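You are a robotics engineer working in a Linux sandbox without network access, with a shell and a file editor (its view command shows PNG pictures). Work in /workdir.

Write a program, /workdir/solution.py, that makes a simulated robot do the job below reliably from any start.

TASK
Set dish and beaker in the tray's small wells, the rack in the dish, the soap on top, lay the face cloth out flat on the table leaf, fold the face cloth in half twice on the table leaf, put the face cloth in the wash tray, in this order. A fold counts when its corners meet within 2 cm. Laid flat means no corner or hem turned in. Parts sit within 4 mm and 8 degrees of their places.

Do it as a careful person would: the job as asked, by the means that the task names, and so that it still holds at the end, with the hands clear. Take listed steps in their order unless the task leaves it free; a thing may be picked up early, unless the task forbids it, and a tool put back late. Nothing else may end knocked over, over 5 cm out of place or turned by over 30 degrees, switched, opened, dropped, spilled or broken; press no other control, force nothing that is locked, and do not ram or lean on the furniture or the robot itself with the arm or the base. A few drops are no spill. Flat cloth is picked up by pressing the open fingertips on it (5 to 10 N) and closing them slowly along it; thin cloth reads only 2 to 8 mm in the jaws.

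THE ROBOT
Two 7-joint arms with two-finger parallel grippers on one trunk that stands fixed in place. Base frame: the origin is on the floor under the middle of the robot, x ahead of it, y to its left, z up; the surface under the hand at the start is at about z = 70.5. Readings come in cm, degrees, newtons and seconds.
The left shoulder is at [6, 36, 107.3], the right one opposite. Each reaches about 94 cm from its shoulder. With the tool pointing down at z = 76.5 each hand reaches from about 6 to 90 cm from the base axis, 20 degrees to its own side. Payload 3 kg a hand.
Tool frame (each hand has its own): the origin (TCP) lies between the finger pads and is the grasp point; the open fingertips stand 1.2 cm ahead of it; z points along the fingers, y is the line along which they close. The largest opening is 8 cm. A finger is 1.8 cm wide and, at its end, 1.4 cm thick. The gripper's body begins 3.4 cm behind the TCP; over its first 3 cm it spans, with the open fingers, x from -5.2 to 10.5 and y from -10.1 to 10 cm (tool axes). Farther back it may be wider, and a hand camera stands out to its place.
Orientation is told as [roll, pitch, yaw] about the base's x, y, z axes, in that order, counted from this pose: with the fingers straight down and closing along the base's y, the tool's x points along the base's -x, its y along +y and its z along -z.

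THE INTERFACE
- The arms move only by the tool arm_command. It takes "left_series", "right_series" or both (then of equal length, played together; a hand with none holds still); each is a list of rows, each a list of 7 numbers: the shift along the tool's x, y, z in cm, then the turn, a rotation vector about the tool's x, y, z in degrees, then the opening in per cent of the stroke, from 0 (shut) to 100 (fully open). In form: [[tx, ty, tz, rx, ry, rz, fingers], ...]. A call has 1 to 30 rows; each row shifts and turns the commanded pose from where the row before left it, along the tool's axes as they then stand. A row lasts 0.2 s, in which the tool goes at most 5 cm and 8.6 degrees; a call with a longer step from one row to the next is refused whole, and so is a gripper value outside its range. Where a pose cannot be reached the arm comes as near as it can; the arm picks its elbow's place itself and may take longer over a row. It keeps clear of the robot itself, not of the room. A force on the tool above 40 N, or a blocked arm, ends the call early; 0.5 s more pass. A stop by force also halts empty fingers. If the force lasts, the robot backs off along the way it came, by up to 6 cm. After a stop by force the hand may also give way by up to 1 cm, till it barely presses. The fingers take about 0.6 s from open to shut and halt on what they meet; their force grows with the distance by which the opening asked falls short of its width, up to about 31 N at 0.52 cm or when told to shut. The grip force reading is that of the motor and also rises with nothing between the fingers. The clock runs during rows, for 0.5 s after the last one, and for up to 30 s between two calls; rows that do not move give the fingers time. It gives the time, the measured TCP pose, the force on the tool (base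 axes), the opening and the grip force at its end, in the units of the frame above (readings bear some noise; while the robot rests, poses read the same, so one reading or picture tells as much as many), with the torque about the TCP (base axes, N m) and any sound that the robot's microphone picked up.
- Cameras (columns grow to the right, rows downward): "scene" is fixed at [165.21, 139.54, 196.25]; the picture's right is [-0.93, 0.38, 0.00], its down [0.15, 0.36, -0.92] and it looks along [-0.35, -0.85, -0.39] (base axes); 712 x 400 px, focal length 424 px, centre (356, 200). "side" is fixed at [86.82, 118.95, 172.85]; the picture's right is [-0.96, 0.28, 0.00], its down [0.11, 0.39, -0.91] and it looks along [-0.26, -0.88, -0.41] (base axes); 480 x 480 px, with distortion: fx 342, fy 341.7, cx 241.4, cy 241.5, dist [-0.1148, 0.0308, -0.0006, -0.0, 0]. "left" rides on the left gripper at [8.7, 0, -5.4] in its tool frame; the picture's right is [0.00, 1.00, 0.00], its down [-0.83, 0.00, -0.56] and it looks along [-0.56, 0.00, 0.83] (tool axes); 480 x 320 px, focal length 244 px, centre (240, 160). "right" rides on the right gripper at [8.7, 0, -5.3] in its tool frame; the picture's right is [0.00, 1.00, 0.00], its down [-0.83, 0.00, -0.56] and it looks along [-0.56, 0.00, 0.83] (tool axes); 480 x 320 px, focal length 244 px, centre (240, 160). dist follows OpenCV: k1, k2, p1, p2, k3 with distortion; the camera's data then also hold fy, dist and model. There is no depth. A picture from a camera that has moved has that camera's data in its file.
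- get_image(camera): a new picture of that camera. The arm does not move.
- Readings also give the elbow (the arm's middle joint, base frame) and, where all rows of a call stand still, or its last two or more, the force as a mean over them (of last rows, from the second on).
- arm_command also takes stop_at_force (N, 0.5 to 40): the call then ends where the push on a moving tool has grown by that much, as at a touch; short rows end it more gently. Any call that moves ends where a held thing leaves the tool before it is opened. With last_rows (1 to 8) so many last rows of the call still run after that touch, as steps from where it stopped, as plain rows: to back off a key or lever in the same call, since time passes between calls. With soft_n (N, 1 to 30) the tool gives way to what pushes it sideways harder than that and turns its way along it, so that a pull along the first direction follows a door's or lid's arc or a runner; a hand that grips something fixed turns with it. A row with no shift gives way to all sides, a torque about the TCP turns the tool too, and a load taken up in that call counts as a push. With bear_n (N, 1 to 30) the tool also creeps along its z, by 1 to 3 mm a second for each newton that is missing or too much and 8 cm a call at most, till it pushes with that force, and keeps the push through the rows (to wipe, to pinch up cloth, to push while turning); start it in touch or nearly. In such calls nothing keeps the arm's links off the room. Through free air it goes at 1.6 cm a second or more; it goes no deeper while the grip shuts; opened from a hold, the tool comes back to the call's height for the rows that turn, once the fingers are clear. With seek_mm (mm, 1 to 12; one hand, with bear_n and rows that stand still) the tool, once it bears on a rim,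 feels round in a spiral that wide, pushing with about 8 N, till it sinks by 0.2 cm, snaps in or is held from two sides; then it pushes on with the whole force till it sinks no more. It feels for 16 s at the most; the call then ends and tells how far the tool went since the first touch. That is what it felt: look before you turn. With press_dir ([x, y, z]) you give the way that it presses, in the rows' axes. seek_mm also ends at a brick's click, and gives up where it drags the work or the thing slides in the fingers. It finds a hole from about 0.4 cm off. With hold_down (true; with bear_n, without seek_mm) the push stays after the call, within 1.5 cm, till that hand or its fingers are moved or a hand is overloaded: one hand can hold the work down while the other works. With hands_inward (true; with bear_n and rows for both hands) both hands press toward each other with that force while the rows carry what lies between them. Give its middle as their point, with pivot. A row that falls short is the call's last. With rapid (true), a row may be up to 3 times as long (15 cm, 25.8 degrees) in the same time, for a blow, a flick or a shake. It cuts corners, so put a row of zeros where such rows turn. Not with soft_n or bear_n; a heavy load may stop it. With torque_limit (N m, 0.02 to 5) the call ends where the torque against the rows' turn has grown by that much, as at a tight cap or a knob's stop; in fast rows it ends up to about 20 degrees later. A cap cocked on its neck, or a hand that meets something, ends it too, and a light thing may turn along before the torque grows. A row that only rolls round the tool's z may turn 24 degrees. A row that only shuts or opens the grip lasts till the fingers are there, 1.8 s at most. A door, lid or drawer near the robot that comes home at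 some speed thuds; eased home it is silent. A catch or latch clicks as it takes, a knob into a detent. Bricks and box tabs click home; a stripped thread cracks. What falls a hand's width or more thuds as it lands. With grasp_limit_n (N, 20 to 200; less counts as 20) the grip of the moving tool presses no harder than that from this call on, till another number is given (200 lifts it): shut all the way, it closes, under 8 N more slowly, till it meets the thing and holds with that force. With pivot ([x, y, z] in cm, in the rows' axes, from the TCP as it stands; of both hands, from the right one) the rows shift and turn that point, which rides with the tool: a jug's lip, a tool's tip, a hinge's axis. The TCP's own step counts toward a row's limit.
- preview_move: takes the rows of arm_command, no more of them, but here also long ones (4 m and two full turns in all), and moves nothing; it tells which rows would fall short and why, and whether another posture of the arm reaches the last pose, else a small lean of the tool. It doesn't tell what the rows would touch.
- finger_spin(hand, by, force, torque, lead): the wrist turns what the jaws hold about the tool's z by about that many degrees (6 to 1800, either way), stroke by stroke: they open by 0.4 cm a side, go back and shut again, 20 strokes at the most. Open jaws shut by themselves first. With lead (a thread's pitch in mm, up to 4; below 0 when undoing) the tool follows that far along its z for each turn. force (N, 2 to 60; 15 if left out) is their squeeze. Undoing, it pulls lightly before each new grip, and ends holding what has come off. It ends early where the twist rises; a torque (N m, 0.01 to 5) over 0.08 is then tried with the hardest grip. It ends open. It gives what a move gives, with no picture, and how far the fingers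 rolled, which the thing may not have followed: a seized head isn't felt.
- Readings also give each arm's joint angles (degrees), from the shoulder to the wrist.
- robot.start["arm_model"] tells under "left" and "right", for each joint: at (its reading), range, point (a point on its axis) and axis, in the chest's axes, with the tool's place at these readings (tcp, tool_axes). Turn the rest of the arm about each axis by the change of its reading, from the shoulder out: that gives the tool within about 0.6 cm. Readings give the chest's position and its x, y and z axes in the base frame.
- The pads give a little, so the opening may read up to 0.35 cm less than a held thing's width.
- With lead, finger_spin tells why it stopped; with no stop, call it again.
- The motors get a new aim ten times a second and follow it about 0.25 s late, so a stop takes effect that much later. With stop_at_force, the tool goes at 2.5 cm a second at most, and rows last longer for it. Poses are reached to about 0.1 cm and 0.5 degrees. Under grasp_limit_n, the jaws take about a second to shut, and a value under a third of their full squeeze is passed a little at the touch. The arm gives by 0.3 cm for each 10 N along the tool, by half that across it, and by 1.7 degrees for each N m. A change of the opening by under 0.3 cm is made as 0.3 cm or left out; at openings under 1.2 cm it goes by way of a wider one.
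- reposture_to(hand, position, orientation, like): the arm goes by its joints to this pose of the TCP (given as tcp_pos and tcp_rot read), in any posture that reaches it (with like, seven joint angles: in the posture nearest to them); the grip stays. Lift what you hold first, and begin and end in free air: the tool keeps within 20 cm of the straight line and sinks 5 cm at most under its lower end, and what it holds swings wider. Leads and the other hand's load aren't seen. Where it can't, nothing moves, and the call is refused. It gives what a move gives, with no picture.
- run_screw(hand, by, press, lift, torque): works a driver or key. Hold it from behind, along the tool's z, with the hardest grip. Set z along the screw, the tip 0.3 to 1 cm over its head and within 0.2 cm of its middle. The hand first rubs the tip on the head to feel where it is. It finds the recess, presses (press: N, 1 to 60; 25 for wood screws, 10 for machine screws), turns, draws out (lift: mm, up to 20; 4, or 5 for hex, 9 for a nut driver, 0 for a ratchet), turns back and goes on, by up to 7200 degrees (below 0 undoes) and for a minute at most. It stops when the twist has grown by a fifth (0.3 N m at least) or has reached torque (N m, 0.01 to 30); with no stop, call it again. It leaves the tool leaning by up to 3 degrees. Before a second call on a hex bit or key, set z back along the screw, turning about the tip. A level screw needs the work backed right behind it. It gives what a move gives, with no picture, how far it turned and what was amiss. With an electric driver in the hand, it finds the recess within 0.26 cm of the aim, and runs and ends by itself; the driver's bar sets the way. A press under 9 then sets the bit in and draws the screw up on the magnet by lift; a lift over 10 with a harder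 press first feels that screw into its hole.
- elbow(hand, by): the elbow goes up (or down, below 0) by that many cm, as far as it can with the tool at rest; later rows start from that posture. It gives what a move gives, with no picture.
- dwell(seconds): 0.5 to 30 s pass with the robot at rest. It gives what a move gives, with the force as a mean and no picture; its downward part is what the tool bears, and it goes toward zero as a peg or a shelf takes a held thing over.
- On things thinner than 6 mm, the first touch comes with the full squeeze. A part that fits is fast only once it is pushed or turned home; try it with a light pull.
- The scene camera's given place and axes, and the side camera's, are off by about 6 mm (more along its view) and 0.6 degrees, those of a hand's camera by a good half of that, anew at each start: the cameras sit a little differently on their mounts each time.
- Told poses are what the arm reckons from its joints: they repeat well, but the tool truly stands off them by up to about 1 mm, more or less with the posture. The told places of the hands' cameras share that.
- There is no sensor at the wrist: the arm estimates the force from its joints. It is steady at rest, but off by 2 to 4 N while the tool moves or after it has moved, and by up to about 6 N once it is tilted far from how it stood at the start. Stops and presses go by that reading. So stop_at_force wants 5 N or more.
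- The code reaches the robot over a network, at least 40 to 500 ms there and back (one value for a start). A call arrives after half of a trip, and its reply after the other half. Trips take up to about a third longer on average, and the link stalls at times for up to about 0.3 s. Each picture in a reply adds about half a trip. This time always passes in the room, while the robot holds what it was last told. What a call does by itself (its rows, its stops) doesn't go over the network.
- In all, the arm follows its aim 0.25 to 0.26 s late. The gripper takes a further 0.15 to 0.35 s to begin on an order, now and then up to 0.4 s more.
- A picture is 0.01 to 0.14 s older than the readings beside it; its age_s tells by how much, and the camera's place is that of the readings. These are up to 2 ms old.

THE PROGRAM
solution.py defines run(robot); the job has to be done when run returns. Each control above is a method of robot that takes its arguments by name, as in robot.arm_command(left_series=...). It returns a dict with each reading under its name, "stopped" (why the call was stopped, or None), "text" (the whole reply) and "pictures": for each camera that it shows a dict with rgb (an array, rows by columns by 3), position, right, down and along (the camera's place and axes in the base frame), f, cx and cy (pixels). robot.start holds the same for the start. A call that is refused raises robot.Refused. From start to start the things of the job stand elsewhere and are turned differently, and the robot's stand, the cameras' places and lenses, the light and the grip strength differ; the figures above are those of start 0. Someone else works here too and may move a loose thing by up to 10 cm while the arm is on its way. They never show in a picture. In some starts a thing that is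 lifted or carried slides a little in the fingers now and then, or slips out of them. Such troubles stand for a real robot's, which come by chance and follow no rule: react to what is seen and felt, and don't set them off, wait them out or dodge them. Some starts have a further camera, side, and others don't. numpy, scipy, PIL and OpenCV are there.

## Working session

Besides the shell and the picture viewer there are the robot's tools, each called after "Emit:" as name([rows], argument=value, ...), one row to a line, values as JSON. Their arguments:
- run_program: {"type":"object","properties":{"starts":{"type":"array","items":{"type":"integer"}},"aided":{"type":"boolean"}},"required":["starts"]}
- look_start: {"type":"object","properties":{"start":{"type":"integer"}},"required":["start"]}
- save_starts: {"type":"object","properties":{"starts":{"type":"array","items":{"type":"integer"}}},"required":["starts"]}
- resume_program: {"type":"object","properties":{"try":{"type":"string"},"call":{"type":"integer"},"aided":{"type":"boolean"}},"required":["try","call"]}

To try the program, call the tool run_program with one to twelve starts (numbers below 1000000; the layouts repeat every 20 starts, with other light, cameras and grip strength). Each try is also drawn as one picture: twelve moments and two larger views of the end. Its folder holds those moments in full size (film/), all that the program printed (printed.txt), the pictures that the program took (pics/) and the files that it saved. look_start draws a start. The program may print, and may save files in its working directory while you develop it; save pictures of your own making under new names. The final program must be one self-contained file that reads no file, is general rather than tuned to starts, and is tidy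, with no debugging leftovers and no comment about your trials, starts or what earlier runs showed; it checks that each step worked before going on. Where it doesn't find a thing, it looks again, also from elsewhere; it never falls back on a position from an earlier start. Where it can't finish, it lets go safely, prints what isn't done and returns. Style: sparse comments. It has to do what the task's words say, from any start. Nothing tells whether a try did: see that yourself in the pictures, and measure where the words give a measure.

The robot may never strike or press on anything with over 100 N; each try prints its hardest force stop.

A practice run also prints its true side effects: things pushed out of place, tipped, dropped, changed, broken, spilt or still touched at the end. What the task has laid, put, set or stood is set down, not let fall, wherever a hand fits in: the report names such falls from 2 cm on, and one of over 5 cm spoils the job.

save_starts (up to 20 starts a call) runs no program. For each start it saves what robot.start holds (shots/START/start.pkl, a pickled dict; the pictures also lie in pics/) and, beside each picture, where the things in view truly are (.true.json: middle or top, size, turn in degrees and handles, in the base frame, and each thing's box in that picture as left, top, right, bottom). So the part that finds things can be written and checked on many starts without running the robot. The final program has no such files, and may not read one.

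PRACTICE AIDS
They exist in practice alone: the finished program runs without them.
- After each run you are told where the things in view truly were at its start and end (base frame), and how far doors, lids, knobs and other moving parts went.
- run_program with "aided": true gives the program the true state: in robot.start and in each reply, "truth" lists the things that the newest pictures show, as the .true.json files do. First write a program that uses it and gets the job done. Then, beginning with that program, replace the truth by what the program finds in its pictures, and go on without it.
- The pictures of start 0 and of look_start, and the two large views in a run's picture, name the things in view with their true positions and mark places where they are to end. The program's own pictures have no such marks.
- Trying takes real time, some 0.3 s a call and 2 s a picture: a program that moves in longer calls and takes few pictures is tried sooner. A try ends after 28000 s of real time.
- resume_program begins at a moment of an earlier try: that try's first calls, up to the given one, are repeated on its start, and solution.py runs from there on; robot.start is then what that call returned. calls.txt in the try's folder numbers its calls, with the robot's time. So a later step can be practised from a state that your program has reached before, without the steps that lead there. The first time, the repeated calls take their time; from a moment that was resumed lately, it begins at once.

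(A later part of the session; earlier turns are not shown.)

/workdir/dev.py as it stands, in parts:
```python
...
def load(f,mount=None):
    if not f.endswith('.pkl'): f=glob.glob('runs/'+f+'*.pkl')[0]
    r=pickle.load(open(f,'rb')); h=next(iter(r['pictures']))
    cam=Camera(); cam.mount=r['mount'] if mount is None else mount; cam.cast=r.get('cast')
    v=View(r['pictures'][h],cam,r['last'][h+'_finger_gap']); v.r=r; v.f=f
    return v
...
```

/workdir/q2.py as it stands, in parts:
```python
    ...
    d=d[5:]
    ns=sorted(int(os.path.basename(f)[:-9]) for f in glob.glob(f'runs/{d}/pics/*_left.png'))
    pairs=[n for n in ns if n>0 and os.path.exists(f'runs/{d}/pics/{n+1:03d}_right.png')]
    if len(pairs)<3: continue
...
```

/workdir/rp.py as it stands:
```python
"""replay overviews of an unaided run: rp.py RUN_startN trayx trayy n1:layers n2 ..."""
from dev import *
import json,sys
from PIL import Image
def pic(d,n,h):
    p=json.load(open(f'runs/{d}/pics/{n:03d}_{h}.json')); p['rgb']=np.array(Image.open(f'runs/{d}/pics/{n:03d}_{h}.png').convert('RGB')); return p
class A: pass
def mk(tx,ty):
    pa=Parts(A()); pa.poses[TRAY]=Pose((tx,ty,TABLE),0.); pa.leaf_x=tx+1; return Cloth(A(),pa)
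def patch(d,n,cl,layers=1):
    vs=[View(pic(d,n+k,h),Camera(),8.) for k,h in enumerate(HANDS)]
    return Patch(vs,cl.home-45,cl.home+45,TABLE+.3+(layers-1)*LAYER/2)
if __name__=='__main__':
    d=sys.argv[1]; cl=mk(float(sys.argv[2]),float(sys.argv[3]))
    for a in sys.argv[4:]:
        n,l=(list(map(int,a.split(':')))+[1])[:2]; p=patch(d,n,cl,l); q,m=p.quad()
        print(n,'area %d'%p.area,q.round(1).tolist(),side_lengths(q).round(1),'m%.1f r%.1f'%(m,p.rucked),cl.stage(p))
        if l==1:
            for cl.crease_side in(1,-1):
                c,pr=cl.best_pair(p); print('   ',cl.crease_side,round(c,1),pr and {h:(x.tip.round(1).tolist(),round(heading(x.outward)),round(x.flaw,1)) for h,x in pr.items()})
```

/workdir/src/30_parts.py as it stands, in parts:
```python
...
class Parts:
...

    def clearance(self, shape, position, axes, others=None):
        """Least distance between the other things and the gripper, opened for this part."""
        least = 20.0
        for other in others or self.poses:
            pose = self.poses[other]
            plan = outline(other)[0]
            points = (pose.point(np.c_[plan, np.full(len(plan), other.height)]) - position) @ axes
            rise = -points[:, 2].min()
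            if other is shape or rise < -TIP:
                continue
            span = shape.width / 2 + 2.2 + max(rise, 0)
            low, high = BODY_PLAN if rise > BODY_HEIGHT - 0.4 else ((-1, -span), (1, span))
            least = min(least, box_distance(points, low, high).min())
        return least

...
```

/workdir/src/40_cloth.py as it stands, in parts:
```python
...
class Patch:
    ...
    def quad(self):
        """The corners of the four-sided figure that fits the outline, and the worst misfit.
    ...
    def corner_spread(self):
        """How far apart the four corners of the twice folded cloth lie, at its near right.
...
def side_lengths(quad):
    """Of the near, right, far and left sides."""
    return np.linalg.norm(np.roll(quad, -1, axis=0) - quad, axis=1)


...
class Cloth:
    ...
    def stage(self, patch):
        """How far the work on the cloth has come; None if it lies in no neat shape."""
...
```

Emit:
run_program(starts=[300,302,303,305,306,307,309,310,313,314,317,319])

```text
start 300: the program ran to its end; ended at 577 s after 271 calls; force stops 0; side effects: none; picture: runs/060_start300/film.png
truly, at the start (base frame, cm): soap dish middle [74.4, 4.2, 71.7], turned -24.0 degrees; soap rack middle [69.2, -13.2, 71.3], turned 6.0 degrees; bar of soap middle [65.1, 5.9, 71.6], turned -90.0 degrees; beaker middle [71.6, 15.9, 74.5], turned -96.0 degrees; face cloth middle [51.2, 6.8, 72.8], its own corners [[47.7, 18.6, 70.8], [44.6, 8.2, 70.8], [53.2, -7.0, 70.8], [50.4, 17.5, 72.0]], 26% lying open; table leaf top [60.5, -14.5, 70.5], turned -90.0 degrees; wash tray top [55.5, 31.5, 71.1], turned -90.0 degrees; wash tray middle [59.5, 31.5, 71.5], turned -90.0 degrees
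truly, at the end (base frame, cm): soap dish middle [69.9, 35.5, 72.3], turned -90.0 degrees; soap rack middle [69.9, 35.4, 73.1], turned 90.0 degrees; bar of soap middle [69.9, 35.5, 75.0], turned -90.0 degrees; beaker middle [69.9, 25.8, 75.1], turned -93.0 degrees; face cloth middle [55.1, 31.8, 72.4], its own corners [[47.9, 25.4, 73.6], [47.8, 25.2, 71.4], [47.8, 25.0, 72.0], [47.5, 24.3, 72.5]], 26% lying open; table leaf top [60.5, -14.5, 70.5], turned -90.0 degrees; wash tray top [55.5, 31.5, 71.1], turned -90.0 degrees; wash tray middle [59.5, 31.5, 71.5], turned -90.0 degrees

start 302: the program ran to its end; ended at 371 s after 202 calls; force stops 0; side effects: none; picture: runs/060_start302/film.png
truly, at the start (base frame, cm): soap dish middle [59.2, 11.6, 71.7], turned -177.0 degrees; soap rack middle [65.2, -0.9, 71.3], turned 53.0 degrees; bar of soap middle [52.8, -4.4, 71.6], turned 167.0 degrees; beaker middle [55.5, 19.1, 74.5], turned -93.0 degrees; face cloth middle [42.6, 9.3, 72.4], its own corners [[39.5, 19.5, 70.8], [34.9, 9.6, 70.8], [44.5, -4.8, 70.8], [45.0, 20.6, 72.5]], 34% lying open; table leaf top [50.5, -9.5, 70.5], turned -90.0 degrees; wash tray top [45.5, 36.5, 71.1], turned -90.0 degrees; wash tray middle [49.5, 36.5, 71.5], turned -90.0 degrees; cotton wipe middle [79.0, -13.3, 70.7], its own corners [[74.9, -18.3, 70.6], [81.4, -19.0, 70.8], [83.0, -8.3, 70.6], [76.5, -7.6, 70.7]], 100% lying open
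truly, at the end (base frame, cm): soap dish middle [59.9, 40.5, 72.3], turned -90.0 degrees; soap rack middle [60.0, 40.5, 73.1], turned 90.0 degrees; bar of soap middle [59.9, 40.6, 75.0], turned 90.0 degrees; beaker middle [59.9, 30.8, 75.1], turned -89.0 degrees; face cloth middle [45.7, 36.6, 72.4], its own corners [[39.1, 30.1, 73.8], [38.5, 29.9, 71.5], [38.5, 29.4, 72.0], [38.8, 28.9, 72.6]], 25% lying open; table leaf top [50.5, -9.5, 70.5], turned -90.0 degrees; wash tray top [45.5, 36.5, 71.1], turned -90.0 degrees; wash tray middle [49.5, 36.5, 71.5], turned -90.0 degrees

start 303: the program ran to its end; ended at 695 s after 334 calls; force stops 0; side effects: none; picture: runs/060_start303/film.png
truly, at the start (base frame, cm): soap dish middle [73.6, 12.7, 71.7], turned -96.0 degrees; soap rack middle [72.3, -0.4, 71.3], turned 49.0 degrees; bar of soap middle [62.0, -13.4, 71.6], turned -15.0 degrees; beaker middle [62.5, 16.0, 74.5], turned -84.0 degrees; face cloth middle [50.9, 0.8, 72.8], its own corners [[46.2, 12.4, 70.8], [44.0, 1.2, 71.0], [53.9, -13.6, 70.8], [46.4, 9.8, 74.9]], 26% lying open; table leaf top [60.5, -14.5, 70.5], turned -90.0 degrees; wash tray top [55.5, 31.5, 71.1], turned -90.0 degrees; wash tray middle [59.5, 31.5, 71.5], turned -90.0 degrees; cotton wipe middle [89.0, -18.3, 70.7], its own corners [[84.9, -23.3, 70.6], [91.4, -24.0, 70.8], [93.0, -13.3, 70.6], [86.5, -12.6, 70.7]], 100% lying open
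truly, at the end (base frame, cm): soap dish middle [69.9, 35.5, 72.3], turned -90.0 degrees; soap rack middle [69.9, 35.6, 73.1], turned 90.0 degrees; bar of soap middle [70.0, 35.6, 75.0], turned -90.0 degrees; beaker middle [69.9, 25.7, 75.1], turned -80.0 degrees; face cloth middle [55.4, 32.0, 72.4], its own corners [[48.5, 24.7, 71.7], [48.5, 25.3, 73.4], [48.6, 24.2, 72.9], [48.9, 24.4, 72.1]], 26% lying open; table leaf top [60.5, -14.5, 70.5], turned -90.0 degrees; wash tray top [55.5, 31.5, 71.1], turned -90.0 degrees; wash tray middle [59.5, 31.5, 71.5], turned -90.0 degrees

start 305: the program ran to its end; ended at 427 s after 217 calls; force stops 0; side effects: none; picture: runs/060_start305/film.png
truly, at the start (base frame, cm): soap dish middle [69.0, 9.4, 71.7], turned -94.0 degrees; soap rack middle [67.4, -9.7, 71.3], turned -87.0 degrees; bar of soap middle [59.8, -10.7, 71.6], turned -98.0 degrees; beaker middle [60.5, 9.2, 74.5], turned -98.0 degrees; face cloth middle [47.4, -3.1, 72.5], its own corners [[42.3, 8.6, 70.8], [39.1, -3.6, 71.0], [51.5, -17.1, 70.8], [49.4, 6.2, 71.6]], 34% lying open; table leaf top [55.5, -19.5, 70.5], turned -90.0 degrees; wash tray top [50.5, 26.5, 71.1], turned -90.0 degrees; wash tray middle [54.5, 26.5, 71.5], turned -90.0 degrees; cotton wipe middle [84.0, -23.3, 70.7], its own corners [[79.9, -28.3, 70.6], [86.4, -29.0, 70.8], [88.0, -18.3, 70.6], [81.5, -17.6, 70.7]], 100% lying open; cotton wipe middle [87.6, -35.3, 72.6], its own corners [[88.0, -39.6, 72.4], [91.3, -33.8, 72.4], [91.4, -33.5, 72.6], [88.2, -39.3, 72.7]], 57% lying open; cotton wipe middle [87.2, -35.1, 72.1], its own corners [[86.7, -30.9, 72.1], [83.5, -36.7, 72.0], [83.4, -36.9, 72.2], [86.6, -31.1, 72.4]], 57% lying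 open; cotton wipe middle [87.5, -35.4, 71.5], its own corners [[88.1, -39.6, 71.4], [91.2, -33.8, 71.3], [91.3, -33.6, 71.6], [88.2, -39.4, 71.6]], 57% lying open; cotton wipe middle [87.2, -35.2, 71.0], its own corners [[86.7, -31.0, 70.9], [83.5, -36.8, 70.8], [83.4, -37.0, 71.1], [86.6, -31.2, 71.1]], 57% lying open
truly, at the end (base frame, cm): soap dish middle [64.9, 30.5, 72.3], turned -90.0 degrees; soap rack middle [64.8, 30.5, 73.1], turned 90.0 degrees; bar of soap middle [64.9, 30.5, 75.0], turned -90.0 degrees; beaker middle [64.9, 20.8, 75.1], turned -89.0 degrees; face cloth middle [50.5, 26.7, 72.4], its own corners [[43.8, 20.1, 73.8], [43.6, 19.6, 71.4], [43.6, 19.3, 72.0], [43.5, 19.3, 72.6]], 25% lying open; table leaf top [55.5, -19.5, 70.5], turned -90.0 degrees; wash tray top [50.5, 26.5, 71.1], turned -90.0 degrees; wash tray middle [54.5, 26.5, 71.5], turned -90.0 degrees

start 306: the program ran to its end; ended at 343 s after 190 calls; force stops 0; side effects: none; picture: runs/060_start306/film.png
truly, at the start (base frame, cm): soap dish middle [73.8, 13.3, 71.7], turned 90.0 degrees; soap rack middle [63.4, -8.8, 71.3], turned 149.0 degrees; bar of soap middle [65.9, 11.4, 71.6], turned -69.0 degrees; beaker middle [60.2, 21.6, 74.5], turned -88.0 degrees; face cloth middle [52.6, 9.3, 72.4], its own corners [[49.5, 19.5, 70.8], [44.9, 9.6, 70.8], [54.5, -4.8, 70.8], [55.0, 20.6, 72.5]], 34% lying open; table leaf top [60.5, -9.5, 70.5], turned -90.0 degrees; wash tray top [55.5, 36.5, 71.1], turned -90.0 degrees; wash tray middle [59.5, 36.5, 71.5], turned -90.0 degrees
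truly, at the end (base frame, cm): soap dish middle [69.9, 40.5, 72.3], turned 90.0 degrees; soap rack middle [69.9, 40.4, 73.1], turned 90.0 degrees; bar of soap middle [70.0, 40.5, 75.0], turned -90.0 degrees; beaker middle [69.9, 30.7, 75.1], turned -91.0 degrees; face cloth middle [55.5, 36.8, 72.4], its own corners [[47.8, 30.7, 73.8], [48.2, 30.6, 71.4], [48.1, 30.5, 71.9], [48.1, 29.5, 72.5]], 25% lying open; table leaf top [60.5, -9.5, 70.5], turned -90.0 degrees; wash tray top [55.5, 36.5, 71.1], turned -90.0 degrees; wash tray middle [59.5, 36.5, 71.5], turned -90.0 degrees

start 307: the program ran to its end; ended at 346 s after 190 calls; force stops 0; side effects: none; picture: runs/060_start307/film.png
truly, at the start (base frame, cm): soap dish middle [74.1, 12.9, 71.7], turned -83.0 degrees; soap rack middle [68.9, -9.9, 71.3], turned 80.0 degrees; bar of soap middle [66.0, 1.8, 71.6], turned -69.0 degrees; beaker middle [64.3, 11.8, 74.5], turned -82.0 degrees; face cloth middle [52.6, 4.3, 72.4], its own corners [[49.5, 14.5, 70.8], [44.9, 4.6, 70.8], [54.5, -9.8, 70.8], [55.0, 15.6, 72.5]], 34% lying open; table leaf top [60.5, -14.5, 70.5], turned -90.0 degrees; wash tray top [55.5, 31.5, 71.1], turned -90.0 degrees; wash tray middle [59.5, 31.5, 71.5], turned -90.0 degrees
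truly, at the end (base frame, cm): soap dish middle [69.9, 35.5, 72.3], turned -90.0 degrees; soap rack middle [69.9, 35.5, 73.1], turned -90.0 degrees; bar of soap middle [69.9, 35.6, 75.0], turned -90.0 degrees; beaker middle [69.9, 25.7, 75.1], turned -80.0 degrees; face cloth middle [55.5, 32.2, 72.4], its own corners [[48.7, 25.6, 73.9], [49.1, 24.7, 71.4], [48.9, 24.7, 72.0], [48.7, 24.2, 72.5]], 26% lying open; table leaf top [60.5, -14.5, 70.5], turned -90.0 degrees; wash tray top [55.5, 31.5, 71.1], turned -90.0 degrees; wash tray middle [59.5, 31.5, 71.5], turned -90.0 degrees

start 309: the program ran to its end; ended at 870 s after 426 calls; force stops 0; side effects: none; picture: runs/060_start309/film.png
truly, at the start (base frame, cm): soap dish middle [74.5, 3.1, 71.7], turned -87.0 degrees; soap rack middle [71.1, -10.3, 71.3], turned -92.0 degrees; bar of soap middle [64.7, -27.7, 71.6], turned 164.0 degrees; beaker middle [65.5, -0.6, 74.5], turned -108.0 degrees; face cloth middle [52.0, -9.5, 72.3], its own corners [[46.8, 2.7, 70.8], [44.0, -9.1, 70.9], [53.6, -23.3, 70.8], [56.1, 2.4, 70.9]], 36% lying open; table leaf top [60.5, -24.5, 70.5], turned -90.0 degrees; wash tray top [55.5, 21.5, 71.1], turned -90.0 degrees; wash tray middle [59.5, 21.5, 71.5], turned -90.0 degrees; cotton wipe middle [89.0, -28.3, 70.7], its own corners [[84.9, -33.3, 70.6], [91.4, -34.0, 70.8], [93.0, -23.3, 70.6], [86.5, -22.6, 70.7]], 100% lying open
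truly, at the end (base frame, cm): soap dish middle [69.9, 25.5, 72.3], turned -90.0 degrees; soap rack middle [69.9, 25.5, 73.1], turned 90.0 degrees; bar of soap middle [69.9, 25.7, 75.0], turned 90.0 degrees; beaker middle [69.9, 15.7, 75.1], turned -108.0 degrees; face cloth middle [55.8, 21.7, 72.4], its own corners [[48.9, 14.3, 71.4], [49.0, 15.1, 73.6], [49.0, 14.0, 72.8], [49.2, 14.3, 72.1]], 24% lying open; table leaf top [60.5, -24.5, 70.5], turned -90.0 degrees; wash tray top [55.5, 21.5, 71.1], turned -90.0 degrees

start 310: the program ran to its end; ended at 378 s after 196 calls; force stops 0; side effects: none; picture: runs/060_start310/film.png
truly, at the start (base frame, cm): soap dish middle [59.3, 7.7, 71.7], turned -97.0 degrees; soap rack middle [50.9, 6.6, 71.3], turned -71.0 degrees; bar of soap middle [50.3, -4.7, 71.6], turned -112.0 degrees; beaker middle [48.8, -14.1, 74.5], turned 90.0 degrees; face cloth middle [36.6, 1.0, 72.6], its own corners [[31.8, 13.5, 70.8], [29.0, 1.4, 71.0], [37.9, -11.0, 70.8], [36.8, 12.7, 72.7]], 32% lying open; wash tray top [40.5, 26.5, 71.1], turned -90.0 degrees; cotton wipe middle [74.0, -23.3, 70.7], its own corners [[69.9, -28.3, 70.6], [76.4, -29.0, 70.8], [78.0, -18.3, 70.6], [71.5, -17.6, 70.7]], 100% lying open; cotton wipe middle [77.6, -35.3, 72.6], its own corners [[78.0, -39.6, 72.4], [81.3, -33.8, 72.4], [81.4, -33.5, 72.6], [78.2, -39.3, 72.7]], 57% lying open; cotton wipe middle [77.2, -35.1, 72.1], its own corners [[76.7, -30.9, 72.1], [73.5, -36.7, 72.0], [73.4, -36.9, 72.2], [76.6, -31.1, 72.4]], 57% lying open; cotton wipe middle [77.5, -35.4, 71.5], its own corners [[78.1, -39.6, 71.4], [81.2, -33.8, 71.3], [81.3, -33.6, 71.6], [78.2, -39.4, 71.6]], 57% lying open; cotton wipe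 middle [77.2, -35.2, 71.0], its own corners [[76.7, -31.0, 70.9], [73.5, -36.8, 70.8], [73.4, -37.0, 71.1], [76.6, -31.2, 71.1]], 57% lying open; small drawer middle [79.2, -36.2, 71.9], turned -119.0 degrees; wash tray middle [44.5, 26.5, 71.5], turned -90.0 degrees; cotton wipe middle [76.9, -44.8, 73.1], its own corners [[76.9, -49.1, 72.9], [80.7, -43.7, 72.9], [80.9, -43.5, 73.2], [77.1, -48.9, 73.2]], 57% lying open; cotton wipe middle [76.6, -44.6, 72.6], its own corners [[76.6, -40.4, 72.6], [72.7, -45.7, 72.4], [72.6, -46.0, 72.7], [76.5, -40.6, 72.9]], 58% lying open; cotton wipe middle [76.9, -44.9, 72.0], its own corners [[76.9, -49.1, 71.8], [80.8, -43.8, 71.8], [80.9, -43.6, 72.1], [77.0, -48.9, 72.1]], 57% lying open
truly, at the end (base frame, cm): soap dish middle [55.0, 30.4, 72.3], turned -90.0 degrees; soap rack middle [55.0, 30.4, 73.1], turned -90.0 degrees; bar of soap middle [55.0, 30.6, 75.0], turned -90.0 degrees; beaker middle [54.9, 20.7, 75.1], turned 86.0 degrees; face cloth middle [40.6, 27.7, 72.5], its own corners [[33.6, 20.3, 72.5], [33.3, 21.3, 73.5], [33.2, 20.9, 71.4], [33.8, 20.5, 72.0]], 25% lying open; table leaf top [45.5, -19.5, 70.5], turned -90.0 degrees; wash tray top [40.5, 26.5, 71.1], turned -90.0 degrees; wash tray middle [44.5, 26.5, 71.5], turned -90.0 degrees; cotton wipe middle [72.0, -52.5, 73.1], its own corners [[71.8, -56.7, 72.9], [75.9, -51.5, 72.9], [76.0, -51.3, 73.4], [72.0, -56.5, 73.2]], 58% lying open; cotton wipe middle [71.7, -52.3, 72.6], its own corners [[71.8, -48.1, 72.5], [67.7, -53.2, 72.5], [67.6, -53.5, 72.8], [71.7, -48.3, 72.8]], 58% lying open; cotton wipe middle [72.0, -52.5, 72.0], its own corners [[71.8, -56.8, 71.8], [75.9, -51.6, 71.8], [76.0, -51.4, 72.1], [72.0, -56.5, 72.1]], 58% lying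 open; cotton wipe middle [71.6, -52.4, 71.5], its own corners [[71.7, -48.2, 71.4], [67.7, -53.4, 71.3], [67.5, -53.6, 71.6], [71.5, -48.4, 71.7]], 58% lying open; cotton wipe middle [71.9, -52.6, 71.0], its own corners [[71.8, -56.8, 70.8], [75.8, -51.6, 70.8], [76.0, -51.4, 71.1], [71.9, -56.6, 71.1]], 58% lying open; small drawer middle [73.4, -53.7, 71.9], turned -128.0 degrees

start 313: the program ran to its end; ended at 408 s after 208 calls; force stops 0; side effects: none; picture: runs/060_start313/film.png
truly, at the start (base frame, cm): soap dish middle [59.4, -0.6, 71.7], turned -80.0 degrees; soap rack middle [43.1, -28.0, 71.3], turned -179.0 degrees; bar of soap middle [55.2, -10.6, 71.6], turned -14.0 degrees; beaker middle [47.3, -0.5, 74.5], turned -101.0 degrees; face cloth middle [35.7, -7.6, 72.5], its own corners [[32.5, 2.8, 70.8], [27.8, -7.3, 71.0], [39.8, -22.0, 70.8], [36.3, 2.8, 70.8]], 35% lying open; table leaf top [45.5, -29.5, 70.5], turned -90.0 degrees; wash tray top [40.5, 16.5, 71.1], turned -90.0 degrees; wash tray middle [44.5, 16.5, 71.5], turned -90.0 degrees; cotton wipe middle [74.0, -33.3, 70.7], its own corners [[69.9, -38.3, 70.6], [76.4, -39.0, 70.8], [78.0, -28.3, 70.6], [71.5, -27.6, 70.7]], 100% lying open
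truly, at the end (base frame, cm): soap dish middle [54.9, 20.6, 72.3], turned -90.0 degrees; soap rack middle [54.9, 20.5, 73.1], turned -90.0 degrees; bar of soap middle [54.8, 20.7, 75.0], turned -90.0 degrees; beaker middle [54.9, 10.8, 75.1], turned -102.0 degrees; face cloth middle [40.5, 16.8, 72.5], its own corners [[33.6, 9.3, 72.5], [33.4, 10.2, 73.5], [33.2, 9.9, 71.4], [33.8, 9.6, 72.0]], 25% lying open; table leaf top [45.5, -29.5, 70.5], turned -90.0 degrees; wash tray top [40.5, 16.5, 71.1], turned -90.0 degrees; cotton wipe middle [72.0, -62.5, 73.1], its own corners [[71.8, -66.7, 72.9], [75.9, -61.5, 72.9], [76.0, -61.3, 73.4], [72.0, -66.5, 73.2]], 58% lying open; cotton wipe middle [71.7, -62.3, 72.6], its own corners [[71.8, -58.1, 72.5], [67.7, -63.2, 72.5], [67.6, -63.5, 72.8], [71.7, -58.3, 72.8]], 58% lying open; cotton wipe middle [72.0, -62.5, 72.0], its own corners [[71.8, -66.8, 71.8], [75.9, -61.6, 71.8], [76.0, -61.4, 72.1], [72.0, -66.5, 72.1]], 58% lying open; cotton wipe middle [71.6, -62.4, 71.5], its own corners [[71.7, -58.2, 71.4], [67.7, -63.4, 71.3], [67.5, -63.6, 71.6], [71.5, -58.4, 71.7]], 58% lying open; cotton wipe middle [71.9, -62.6, 71.0], its own corners [[71.8, -66.8, 70.8], [75.8, -61.6, 70.8], [76.0, -61.4, 71.1], [71.9, -66.6, 71.1]], 58% lying open

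start 314: the program ran to its end; ended at 517 s after 277 calls; force stops 0; side effects: none; picture: runs/060_start314/film.png
truly, at the start (base frame, cm): soap dish middle [59.4, 19.8, 71.7], turned -93.0 degrees; soap rack middle [61.3, 4.8, 71.3], turned -71.0 degrees; bar of soap middle [52.0, 3.1, 71.6], turned -102.0 degrees; beaker middle [49.9, 18.7, 74.5], turned -73.0 degrees; face cloth middle [35.4, 5.5, 72.5], its own corners [[30.0, 17.6, 70.8], [27.6, 6.6, 70.9], [41.9, -8.5, 70.8], [34.7, 14.8, 73.7]], 35% lying open; table leaf top [45.5, -9.5, 70.5], turned -90.0 degrees; wash tray top [40.5, 36.5, 71.1], turned -90.0 degrees; wash tray middle [44.5, 36.5, 71.5], turned -90.0 degrees; cotton wipe middle [74.0, -13.3, 70.7], its own corners [[69.9, -18.3, 70.6], [76.4, -19.0, 70.8], [78.0, -8.3, 70.6], [71.5, -7.6, 70.7]], 100% lying open
truly, at the end (base frame, cm): soap dish middle [54.8, 40.5, 72.3], turned -90.0 degrees; soap rack middle [54.8, 40.5, 73.1], turned -90.0 degrees; bar of soap middle [54.8, 40.4, 75.0], turned -90.0 degrees; beaker middle [54.9, 30.8, 75.1], turned -67.0 degrees; face cloth middle [40.6, 36.7, 72.4], its own corners [[33.7, 29.5, 72.5], [33.3, 30.3, 73.1], [32.9, 29.6, 71.4], [34.3, 29.4, 72.0]], 25% lying open; table leaf top [45.5, -9.5, 70.5], turned -90.0 degrees; wash tray top [40.5, 36.5, 71.1], turned -90.0 degrees; wash tray middle [44.5, 36.5, 71.5], turned -90.0 degrees; cotton wipe middle [72.0, -42.5, 73.1], its own corners [[71.8, -46.7, 72.9], [75.9, -41.5, 72.9], [76.0, -41.3, 73.4], [72.0, -46.5, 73.2]], 58% lying open; cotton wipe middle [71.7, -42.3, 72.6], its own corners [[71.8, -38.1, 72.5], [67.7, -43.2, 72.5], [67.6, -43.5, 72.8], [71.7, -38.3, 72.8]], 58% lying open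; cotton wipe middle [72.0, -42.5, 72.0], its own corners [[71.8, -46.8, 71.8], [75.9, -41.6, 71.8], [76.0, -41.4, 72.1], [72.0, -46.5, 72.1]], 58% lying open; cotton wipe middle [71.6, -42.4, 71.5], its own corners [[71.7, -38.2, 71.4], [67.7, -43.4, 71.3], [67.5, -43.6, 71.6], [71.5, -38.4, 71.7]], 58% lying open; cotton wipe middle [71.9, -42.6, 71.0], its own corners [[71.8, -46.8, 70.8], [75.8, -41.6, 70.8], [76.0, -41.4, 71.1], [71.9, -46.6, 71.1]], 58% lying open

start 317: the program ran to its end; ended at 658 s after 312 calls; force stops 0; side effects: none; picture: runs/060_start317/film.png
truly, at the start (base frame, cm): soap dish middle [63.6, 13.9, 71.7], turned -79.0 degrees; soap rack middle [55.4, -6.8, 71.3], turned -66.0 degrees; bar of soap middle [55.0, 10.8, 71.6], turned -87.0 degrees; beaker middle [53.4, 19.1, 74.5], turned -94.0 degrees; face cloth middle [39.9, 5.1, 72.4], its own corners [[37.0, 15.7, 70.8], [32.0, 6.1, 70.8], [43.0, -9.4, 70.8], [41.7, 15.4, 73.7]], 35% lying open; table leaf top [50.5, -9.5, 70.5], turned -90.0 degrees; wash tray top [45.5, 36.5, 71.1], turned -90.0 degrees; wash tray middle [49.5, 36.5, 71.5], turned -90.0 degrees; cotton wipe middle [79.0, -13.3, 70.7], its own corners [[74.9, -18.3, 70.6], [81.4, -18.9, 70.8], [83.1, -8.2, 70.6], [76.5, -7.6, 70.7]], 100% lying open; cotton wipe middle [82.6, -25.3, 72.6], its own corners [[83.1, -29.5, 72.4], [86.3, -23.8, 72.4], [86.4, -23.5, 72.6], [83.2, -29.3, 72.7]], 57% lying open; cotton wipe middle [82.2, -25.1, 72.1], its own corners [[81.7, -20.9, 72.1], [78.5, -26.6, 72.0], [78.5, -26.9, 72.2], [81.6, -21.1, 72.4]], 57% lying open; cotton wipe middle [82.5, -25.4, 71.5], its own corners [[83.1, -29.6, 71.4], [86.3, -23.8, 71.3], [86.3, -23.6, 71.6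], [83.2, -29.4, 71.6]], 57% lying open; cotton wipe middle [82.2, -25.2, 71.0], its own corners [[81.7, -21.0, 70.9], [78.5, -26.8, 70.8], [78.4, -27.0, 71.1], [81.6, -21.2, 71.1]], 57% lying open; small drawer middle [84.2, -26.2, 71.9], turned -119.0 degrees; cotton wipe middle [81.9, -34.8, 73.1], its own corners [[81.9, -39.0, 72.9], [85.7, -33.7, 72.9], [85.9, -33.5, 73.2], [82.1, -38.8, 73.2]], 57% lying open; cotton wipe middle [81.6, -34.6, 72.6], its own corners [[81.6, -30.4, 72.6], [77.8, -35.7, 72.4], [77.6, -36.0, 72.7], [81.5, -30.6, 72.9]], 58% lying open
truly, at the end (base frame, cm): soap dish middle [59.9, 40.5, 72.3], turned -90.0 degrees; soap rack middle [59.8, 40.5, 73.1], turned -90.0 degrees; bar of soap middle [60.0, 40.6, 75.0], turned -90.0 degrees; beaker middle [59.9, 30.7, 75.1], turned -90.0 degrees; face cloth middle [45.5, 36.1, 72.4], its own corners [[38.3, 28.7, 71.4], [39.7, 28.6, 73.3], [39.2, 28.0, 72.8], [39.3, 28.2, 72.1]], 26% lying open; table leaf top [50.5, -9.5, 70.5], turned -90.0 degrees; wash tray top [45.5, 36.5, 71.1], turned -90.0 degrees; wash tray middle [49.5, 36.5, 71.5], turned -90.0 degrees

start 319: the program ran to its end; ended at 1121 s after 539 calls; force stops 0; side effects: none; picture: runs/060_start319/film.png
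truly, at the start (base frame, cm): soap dish middle [79.4, 11.3, 71.7], turned -81.0 degrees; soap rack middle [71.9, -17.8, 71.3], turned -87.0 degrees; bar of soap middle [70.2, 4.5, 71.6], turned -90.0 degrees; beaker middle [66.9, 15.1, 74.5], turned -103.0 degrees; face cloth middle [58.2, -1.0, 72.4], its own corners [[51.2, 11.3, 70.8], [49.9, -1.4, 70.8], [64.6, -15.4, 70.8], [58.2, 7.5, 71.9]], 37% lying open; table leaf top [65.5, -14.5, 70.5], turned -90.0 degrees; wash tray top [60.5, 31.5, 71.1], turned -90.0 degrees; wash tray middle [64.5, 31.5, 71.5], turned -90.0 degrees; cotton wipe middle [94.0, -18.3, 70.7], its own corners [[89.9, -23.3, 70.6], [96.4, -23.9, 70.8], [98.1, -13.2, 70.6], [91.5, -12.6, 70.7]], 100% lying open
truly, at the end (base frame, cm): soap dish middle [74.9, 35.5, 72.3], turned -90.0 degrees; soap rack middle [74.9, 35.6, 73.1], turned 90.0 degrees; bar of soap middle [75.0, 35.7, 75.0], turned -90.0 degrees; beaker middle [74.8, 25.7, 75.1], turned -104.0 degrees; face cloth middle [60.3, 31.7, 72.4], its own corners [[52.9, 24.7, 71.4], [53.2, 24.8, 72.0], [53.4, 24.3, 72.6], [53.0, 25.7, 73.5]], 26% lying open; table leaf top [65.5, -14.5, 70.5], turned -90.0 degrees; wash tray top [60.5, 31.5, 71.1], turned -90.0 degrees; wash tray middle [64.5, 31.5, 71.5], turned -90.0 degrees
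```

```bash
cd /workdir; cat > /tmp/f.py <<'E'
import numpy as np
C={300:[[47.9,25.4],[47.8,25.2],[47.8,25.0],[47.5,24.3]],302:[[39.1,30.1],[38.5,29.9],[38.5,29.4],[38.8,28.9]],303:[[48.5,24.7],[48.5,25.3],[48.6,24.2],[48.9,24.4]],305:[[43.8,20.1],[43.6,19.6],[43.6,19.3],[43.5,19.3]],306:[[47.8,30.7],[48.2,30.6],[48.1,30.5],[48.1,29.5]],307:[[48.7,25.6],[49.1,24.7],[48.9,24.7],[48.7,24.2]],309:[[48.9,14.3],[49.0,15.1],[49.0,14.0],[49.2,14.3]],310:[[33.6,20.3],[33.3,21.3],[33.2,20.9],[33.8,20.5]],313:[[33.6,9.3],[33.4,10.2],[33.2,9.9],[33.8,9.6]],314:[[33.7,29.5],[33.3,30.3],[32.9,29.6],[34.3,29.4]],317:[[38.3,28.7],[39.7,28.6],[39.2,28.0],[39.3,28.2]],319:[[52.9,24.7],[53.2,24.8],[53.4,24.3],[53.0,25.7]]}
for k,c in C.items():
    c=np.array(c); print(k,round(np.linalg.norm(c[:,None]-c,axis=2).max(),2),end='; ')
E
python3 /tmp/f.py; echo; wc -c runs/060_*/printed.txt
```

```text
300 1.17; 302 1.24; 303 1.1; 305 0.85; 306 1.24; 307 1.4; 309 1.1; 310 1.04; 313 0.92; 314 1.41; 317 1.4; 319 1.46; 
0 runs/060_start300/printed.txt
0 runs/060_start302/printed.txt
0 runs/060_start303/printed.txt
0 runs/060_start305/printed.txt
0 runs/060_start306/printed.txt
0 runs/060_start307/printed.txt
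0 runs/060_start309/printed.txt
0 runs/060_start310/printed.txt
0 runs/060_start313/printed.txt
0 runs/060_start314/printed.txt
0 runs/060_start317/printed.txt
0 runs/060_start319/printed.txt
0 total
```

View /workdir/runs/060_start319/film.png

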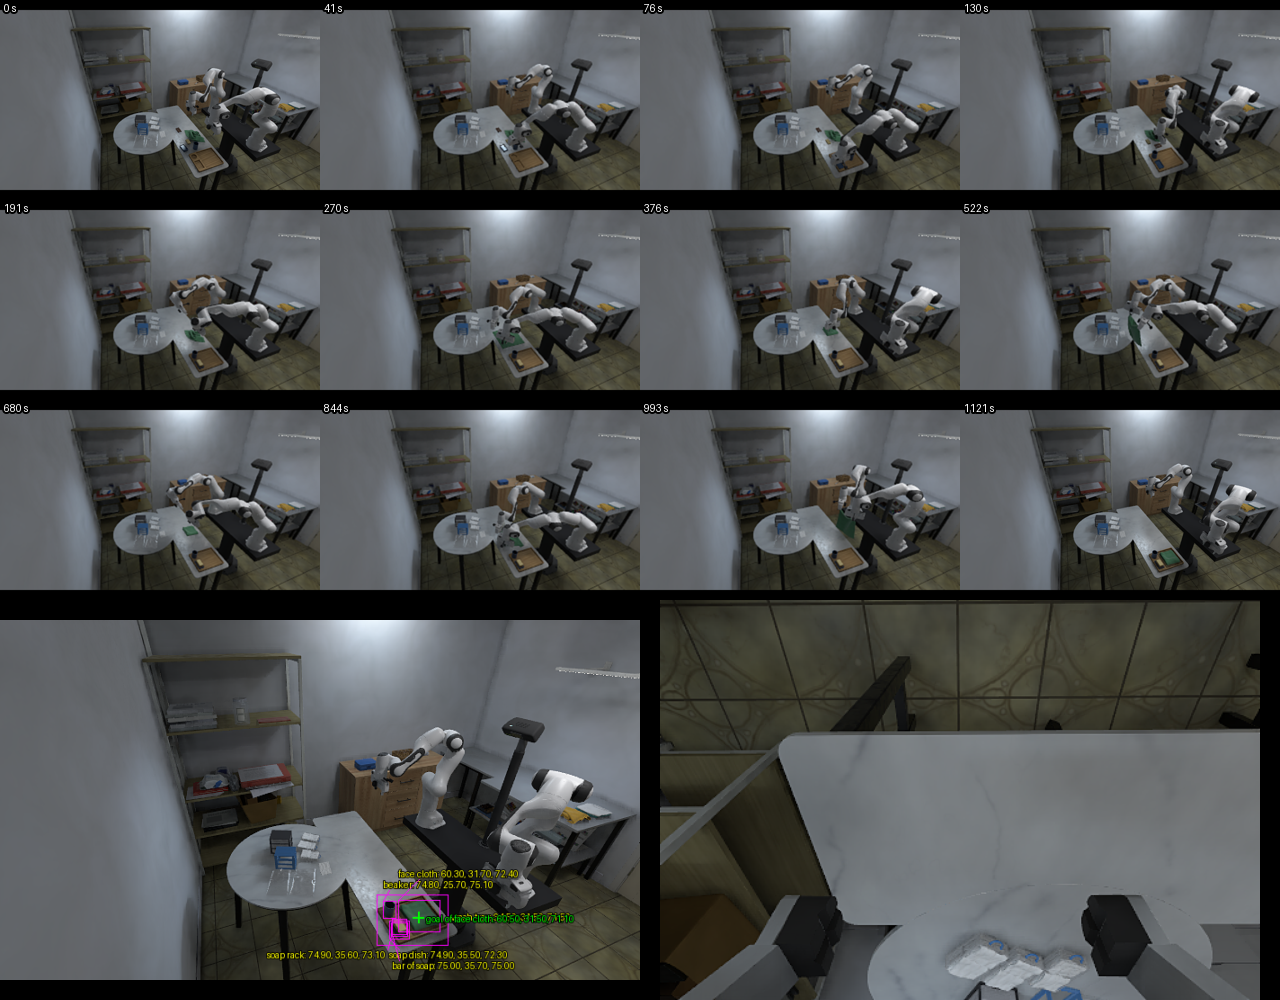

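```bash
cd /workdir; cat > hist.py <<'E'
"""history of the overviews of an unaided run: hist.py RUN start:trayx:trayy ..."""
from rp import *
import os,re
for a in sys.argv[2:]:
    s,tx,ty=a.split(':'); d=f'{sys.argv[1]}_start{s}'; cl=mk(float(tx),float(ty))
    ns=sorted(int(os.path.basename(f)[:-9]) for f in glob.glob(f'runs/{d}/pics/*_left.png'))
    T={int(l.split()[0]):l.split()[1] for l in open(f'runs/{d}/calls.txt') if l.split()[0].isdigit()}
    print('==',d)
    for n in ns:
        if n==0 or not os.path.exists(f'runs/{d}/pics/{n+1:03d}_right.png'): continue
        if json.load(open(f'runs/{d}/pics/{n:03d}_left.json'))['position'][2]<100: continue
        p=patch(d,n,cl,1)
        if p.area<260: p=patch(d,n,cl,4)
        elif p.area<480: p=patch(d,n,cl,2)
        q,m=p.quad(); sl=side_lengths(q)
        print(' ',n,T.get(n),'a%d'%p.area,sl.round(1),'m%.1f r%.1f'%(m,p.rucked),'cs%.2f'%p.corner_spread() if sl.max()<19 else '',cl.stage(p),flush=True)
E
(python3 hist.py 060 300:59.5:31.5 303:59.5:31.5 309:59.5:21.5 305:54.5:26.5 313:44.5:16.5 > /tmp/h1.txt 2>&1 & python3 hist.py 060 314:44.5:36.5 317:49.5:36.5 319:64.5:31.5 > /tmp/h2.txt 2>&1; wait); cat /tmp/h1.txt /tmp/h2.txt; head -c 600 runs/060_start300/calls.txt; grep -c . runs/060_start300/calls.txt; grep -vh "arm_command$\|get_image$" runs/060_*/calls.txt | head -20
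```

```text
== 060_start300
  144 282.6 a209 [17.5 12.4 18.7 13.9] m2.7 r57.8 cs0.55 None
  158 316.8 a308 [35.  11.7 19.5 16.2] m3.4 r30.0  None
  174 349.7 a409 [26.4 17.3 15.5 29.9] m2.4 r48.5  None
  194 396.8 a721 [28.8 30.8 20.5 28.7] m1.1 r6.0  None
  225 476.2 a675 [16.9 34.1 36.5 21.9] m9.5 r13.0  None
  244 518.9 a842 [28.1 29.4 29.7 28.3] m0.8 r0.0  None
  263 559.6 a846 [29.5 29.2 28.4 28.7] m0.5 r0.0  0
  278 None a435 [29.7 14.2 29.4 14.8] m0.4 r0.0  1
  292 None a213 [15.2 14.4 13.7 14.7] m0.5 r1.4 cs1.80 None
  309 None a207 [14.2 15.2 13.4 14.3] m0.5 r1.9 cs2.39 3
== 060_start303
  125 227.8 a220 [23.3 12.4 21.1 16.4] m5.1 r49.7  None
  140 261.6 a381 [31.8 11.2 23.4 19.7] m4.0 r93.1  None
  171 327.4 a853 [29.9 29.  28.6 28.8] m0.8 r0.0  0
  187 368.6 a446 [30.2 14.3 29.8 15.1] m0.7 r0.0  1
  201 402.8 a440 [29.4 14.5 29.5 15. ] m0.4 r0.0  1
  215 431.9 a235 [16.6 14.8 14.7 15.1] m0.6 r3.6 cs2.10 None
  221 445.0 a236 [16.7 14.7 14.7 15.1] m0.6 r3.5 cs2.18 None
  226 453.1 a235 [16.6 14.8 14.7 15.1] m0.7 r3.6 cs2.18 None
  229 461.8 a236 [16.7 14.8 14.7 15.1] m0.7 r4.0 cs2.10 None
  245 496.2 a431 [38.  11.7 32.5 13.9] m2.6 r1.1  None
  259 522.5 a441 [38.8 13.2 31.8 13.4] m3.6 r1.0  None
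  281 575.6 a539 [29.8 14.7 27.7 31.8] m6.4 r12.4  None
  295 612.2 a740 [28.8 20.1 31.1 30.6] m1.9 r0.0  None
  315 655.1 a863 [28.7 28.7 30.  29.5] m0.7 r0.0  None
  333 691.6 a866 [30.1 29.  28.8 29.1] m0.6 r0.0  0
  348 None a452 [30.5 14.3 30.1 15.1] m0.7 r0.0  1
  362 None a230 [15.7 14.8 14.5 15.4] m0.7 r0.0 cs1.20 2
  378 None a218 [14.6 15.2 13.7 15.2] m0.4 r0.4 cs1.45 3
== 060_start309
  165 293.4 a300 [20.2 11.4 21.8 18.2] m2.9 r102.3  None
  188 338.5 a831 [29.6 28.  28.2 29. ] m0.8 r0.0  None
  203 376.6 a434 [29.8 13.9 29.7 14.8] m0.5 r0.0  1
  216 397.7 a429 [29.2 14.  29.3 14.8] m0.4 r0.0  None
  231 440.1 a215 [15.1 14.1 14.4 14.6] m0.6 r28.1 cs1.13 None
  236 451.6 a217 [15.5 13.9 14.5 14.6] m0.6 r7.9 cs2.03 None
  242 460.9 a217 [15.5 14.  14.4 14.7] m0.5 r6.2 cs1.95 None
  245 467.1 a217 [15.5 14.  14.5 14.7] m0.5 r6.1 cs2.03 None
  261 503.4 a361 [23.3 14.8 29.8 15. ] m2.9 r1.1  None
  275 541.3 a381 [14.2 25.4 14.6 29.9] m2.7 r0.0  None
  295 588.3 a453 [30.1 13.5 22.3 21.7] m2.4 r33.3  None
  310 618.8 a465 [29.5 17.2 22.9 21.7] m6.7 r26.9  None
  348 706.4 a429 [26.9 28.4 13.8 21.4] m5.0 r38.6  None
  368 751.7 a700 [26.4 28.8 22.5 28.2] m1.7 r18.5  None
  386 791.2 a799 [29.6 25.1 28.2 30.2] m2.3 r4.7  None
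  404 830.4 a825 [28.2 27.4 29.5 29.1] m0.8 r0.4  None
  427 None a833 [29.5 28.5 28.3 28.5] m0.6 r0.0  None
  442 None a436 [30.  13.9 29.9 14.8] m0.5 r0.0  1
  455 None a226 [15.6 14.3 15.  14.9] m0.7 r0.0 cs1.27 2
  471 None a214 [14.7 14.7 13.9 14.8] m0.4 r0.6 cs1.52 3
== 060_start305
  151 287.7 a290 [19.3 13.4 22.  17. ] m2.4 r104.4  None
  165 316.4 a439 [17.2 20.3 28.1 21.2] m2.6 r68.7  None
  189 364.7 a839 [29.6 28.7 28.2 28.8] m0.6 r0.0  0
  205 399.6 a436 [29.8 14.1 29.8 14.8] m0.5 r0.0  1
  220 None a427 [29.7 14.1 29.2 14.5] m0.5 r0.0  None
  234 None a221 [15.  14.2 14.9 15. ] m0.5 r0.0 cs1.00 2
  251 None a218 [14.7 14.6 14.4 14.8] m0.5 r0.2 cs1.15 3
== 060_start313
  122 219.8 a309 [16.5 17.8 18.3 19.1] m2.4 r110.1  None
  138 256.4 a405 [19.7 21.6 29.8 18.5] m3.2 r54.4  None
  153 288.1 a485 [29.1 17.5 19.6 28. ] m3.9 r51.5  None
  173 332.6 a859 [28.4 29.4 30.  28.9] m0.6 r0.0  None
  208 408.1 a449 [30.  14.6 30.2 14.9] m0.5 r0.0  1
  223 None a232 [15.9 14.7 15.  15.1] m0.6 r0.0 cs1.20 2
  240 None a226 [14.7 15.1 14.4 15.5] m0.5 r0.0 cs1.20 3
== 060_start314
  125 206.2 a294 [15.6 18.2 17.2 20.4] m2.0 r87.8  None
  152 267.4 a332 [40.8 26.   5.6 30.2] m3.5 r42.8  None
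  168 300.6 a320 [ 1.1 27.  30.  56.3] m10.3 r28.6  None
  176 318.0 a314 [36.4 27.6 29.4 35.6] m19.7 r40.4  None
  190 343.6 a324 [25.4 20.8 34.8 70.6] m30.1 r29.9  None
  198 360.2 a326 [98.2 74.8 25.8 42.9] m67.0 r31.6  None
  212 392.2 a311 [53.8 10.3 23.1 42.3] m12.8 r27.1  None
  235 437.0 a835 [29.4 30.  29.9 26.1] m1.2 r0.0  None
  252 469.9 a851 [28.1 29.  30.  29.1] m0.8 r0.0  None
  270 505.2 a850 [29.7 29.4 28.3 28.7] m0.9 r0.1  0
  285 None a452 [30.3 15.1 29.7 14.7] m0.9 r0.0  1
  299 None a226 [15.3 15.  14.5 15.1] m0.6 r0.0 cs1.10 2
  315 None a216 [14.2 15.2 13.6 15.3] m0.4 r0.0 cs1.25 3
== 060_start317
  123 230.0 a301 [23.6 14.7 21.1 13.8] m4.8 r97.5  None
  139 268.3 a492 [19.3 20.6 26.7 25. ] m2.2 r77.7  None
  160 309.6 a832 [29.6 28.6 28.1 28.4] m0.6 r0.0  None
  176 345.8 a437 [29.9 14.  29.8 14.9] m0.4 r0.0  1
  189 368.2 a431 [29.4 14.1 29.3 14.8] m0.4 r0.0  1
  204 411.4 a229 [16.4 14.2 14.7 14.9] m0.6 r2.9 cs1.95 None
  210 424.6 a228 [16.4 14.2 14.7 14.9] m0.6 r2.9 cs2.03 None
  215 436.3 a229 [16.4 14.3 14.7 14.9] m0.6 r3.1 cs2.03 None
  218 446.8 a228 [16.3 14.2 14.7 14.9] m0.6 r2.8 cs2.03 None
  234 488.2 a510 [36.1 18.6 28.9 14.7] m3.8 r50.3  None
  248 519.2 a624 [32.7 21.6 31.9 19.4] m5.1 r1.5  None
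  271 572.7 a658 [28.6 17.5 30.2 27.9] m1.7 r0.6  None
  290 613.3 a846 [28.8 28.2 29.6 29.1] m0.6 r0.0  None
  308 650.5 a833 [29.7 28.2 28.2 28.8] m0.6 r0.0  None
  323 None a440 [30.5 14.  29.9 14.9] m1.0 r0.0  1
  337 None a227 [15.5 14.7 15.  14.8] m0.5 r0.0 cs0.91 2
  353 None a219 [14.5 15.1 14.4 14.7] m0.7 r0.5 cs1.46 3
== 060_start319
  140 242.7 a326 [21.  14.2 19.4 19.2] m2.2 r107.3  None
  155 291.6 a554 [19.2 23.1 28.1 26.1] m1.6 r75.8  None
  188 354.8 a859 [30.  29.2 28.8 28.8] m0.6 r0.0  0
  204 394.7 a446 [30.4 14.5 29.9 14.6] m0.7 r0.0  1
  218 423.7 a437 [29.8 14.6 29.4 14.5] m0.5 r0.0  1
  232 451.2 a244 [16.  15.7 15.5 15. ] m1.5 r0.0 cs2.09 None
  238 464.9 a243 [16.  15.6 15.5 15. ] m1.4 r0.4 cs2.10 None
  243 473.0 a243 [16.  15.6 15.5 15. ] m1.4 r0.3 cs2.10 None
  247 483.7 a242 [16.  15.6 15.5 15.1] m1.4 r0.5 cs2.13 None
  262 512.5 a485 [36.6 17.9 29.6 13.5] m3.2 r0.0  None
  276 545.0 a484 [12.5 36.6 19.2 29.7] m2.5 r0.0  None
  298 596.5 a642 [29.6 19.3 30.  24.2] m1.6 r2.2  None
  316 631.7 a852 [28.6 28.3 30.  29.2] m0.8 r0.0  None
  340 684.5 a858 [30.  28.7 28.8 29.1] m0.6 r0.0  0
  355 718.1 a447 [30.8 14.3 30.1 14.8] m0.9 r0.0  1
  367 742.6 a440 [30.2 14.4 29.5 14.7] m0.6 r0.0  1
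  381 767.2 a239 [16.7 15.  15.1 15.1] m1.2 r1.7 cs2.07 None
  386 779.3 a238 [16.6 14.8 15.  15.1] m1.2 r2.0 cs2.11 None
  392 793.7 a239 [16.6 14.9 15.1 15.1] m1.2 r1.9 cs2.13 None
  395 800.3 a238 [16.7 14.8 15.1 15.1] m1.1 r1.9 cs2.11 None
  410 834.1 a387 [33.7 12.1 23.3 17.5] m2.0 r13.3  None
  423 864.2 a385 [32.9 13.  22.8 16.9] m2.2 r26.3  None
  443 914.2 a570 [31.4 18.  25.2 22.4] m1.2 r1.1  None
  457 942.6 a598 [31.2 17.8 27.6 22.8] m1.0 r0.0  None
  474 979.7 a420 [20.3 25.5 24.9 15.9] m3.7 r34.0  None
  498 1035.3 a560 [28.5 13.8 27.4 28.3] m1.9 r7.4  None
  519 1080.2 a708 [28.9 22.3 29.8 25.8] m1.0 r0.0  None
  547 None a858 [30.  29.2 28.6 28.8] m0.8 r0.0  0
  562 None a440 [30.4 14.3 30.2 14.4] m0.6 r0.0  1
  575 None a230 [15.9 14.6 15.  14.8] m0.6 r0.5 cs1.49 2
  591 None a223 [14.8 15.3 14.2 14.9] m0.6 r0.7 cs1.72 3
1 2.5 s arm_command
2 2.9 s get_image
3 5.5 s arm_command
4 5.8 s get_image
5 10.0 s arm_command
6 10.4 s get_image
7 13.9 s arm_command
8 14.2 s get_image
9 17.8 s arm_command
10 18.2 s get_image
11 22.1 s arm_command
12 22.5 s get_image
13 27.2 s arm_command
14 27.6 s get_image
15 31.5 s arm_command
16 31.9 s get_image
17 37.5 s arm_command
18 37.9 s get_image
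19 41.5 s arm_command
20 41.9 s get_image
21 43.2 s arm_command
22 46.3 s arm_command
23 48.8 s arm_command
24 50.4 s arm_command
25 53.2 s arm_command
26 56.4 s arm_command
27 58.4 s arm_command
28 60.1 s arm_command
29 61.6 s arm_com271
165 329.2 s reposture_to
167 334.4 s reposture_to
272 529.4 s reposture_to
274 535.2 s reposture_to
360 734.7 s reposture_to
362 740.9 s reposture_to
131 224.2 s reposture_to
133 229.9 s reposture_to
151 281.6 s reposture_to
153 287.8 s reposture_to
290 582.3 s reposture_to
292 587.6 s reposture_to
425 868.6 s reposture_to
427 874.4 s reposture_to
440 905.0 s reposture_to
442 910.8 s reposture_to
468 966.4 s reposture_to
470 972.4 s reposture_to
487 1015.7 s reposture_to
489 1021.5 s reposture_to
```

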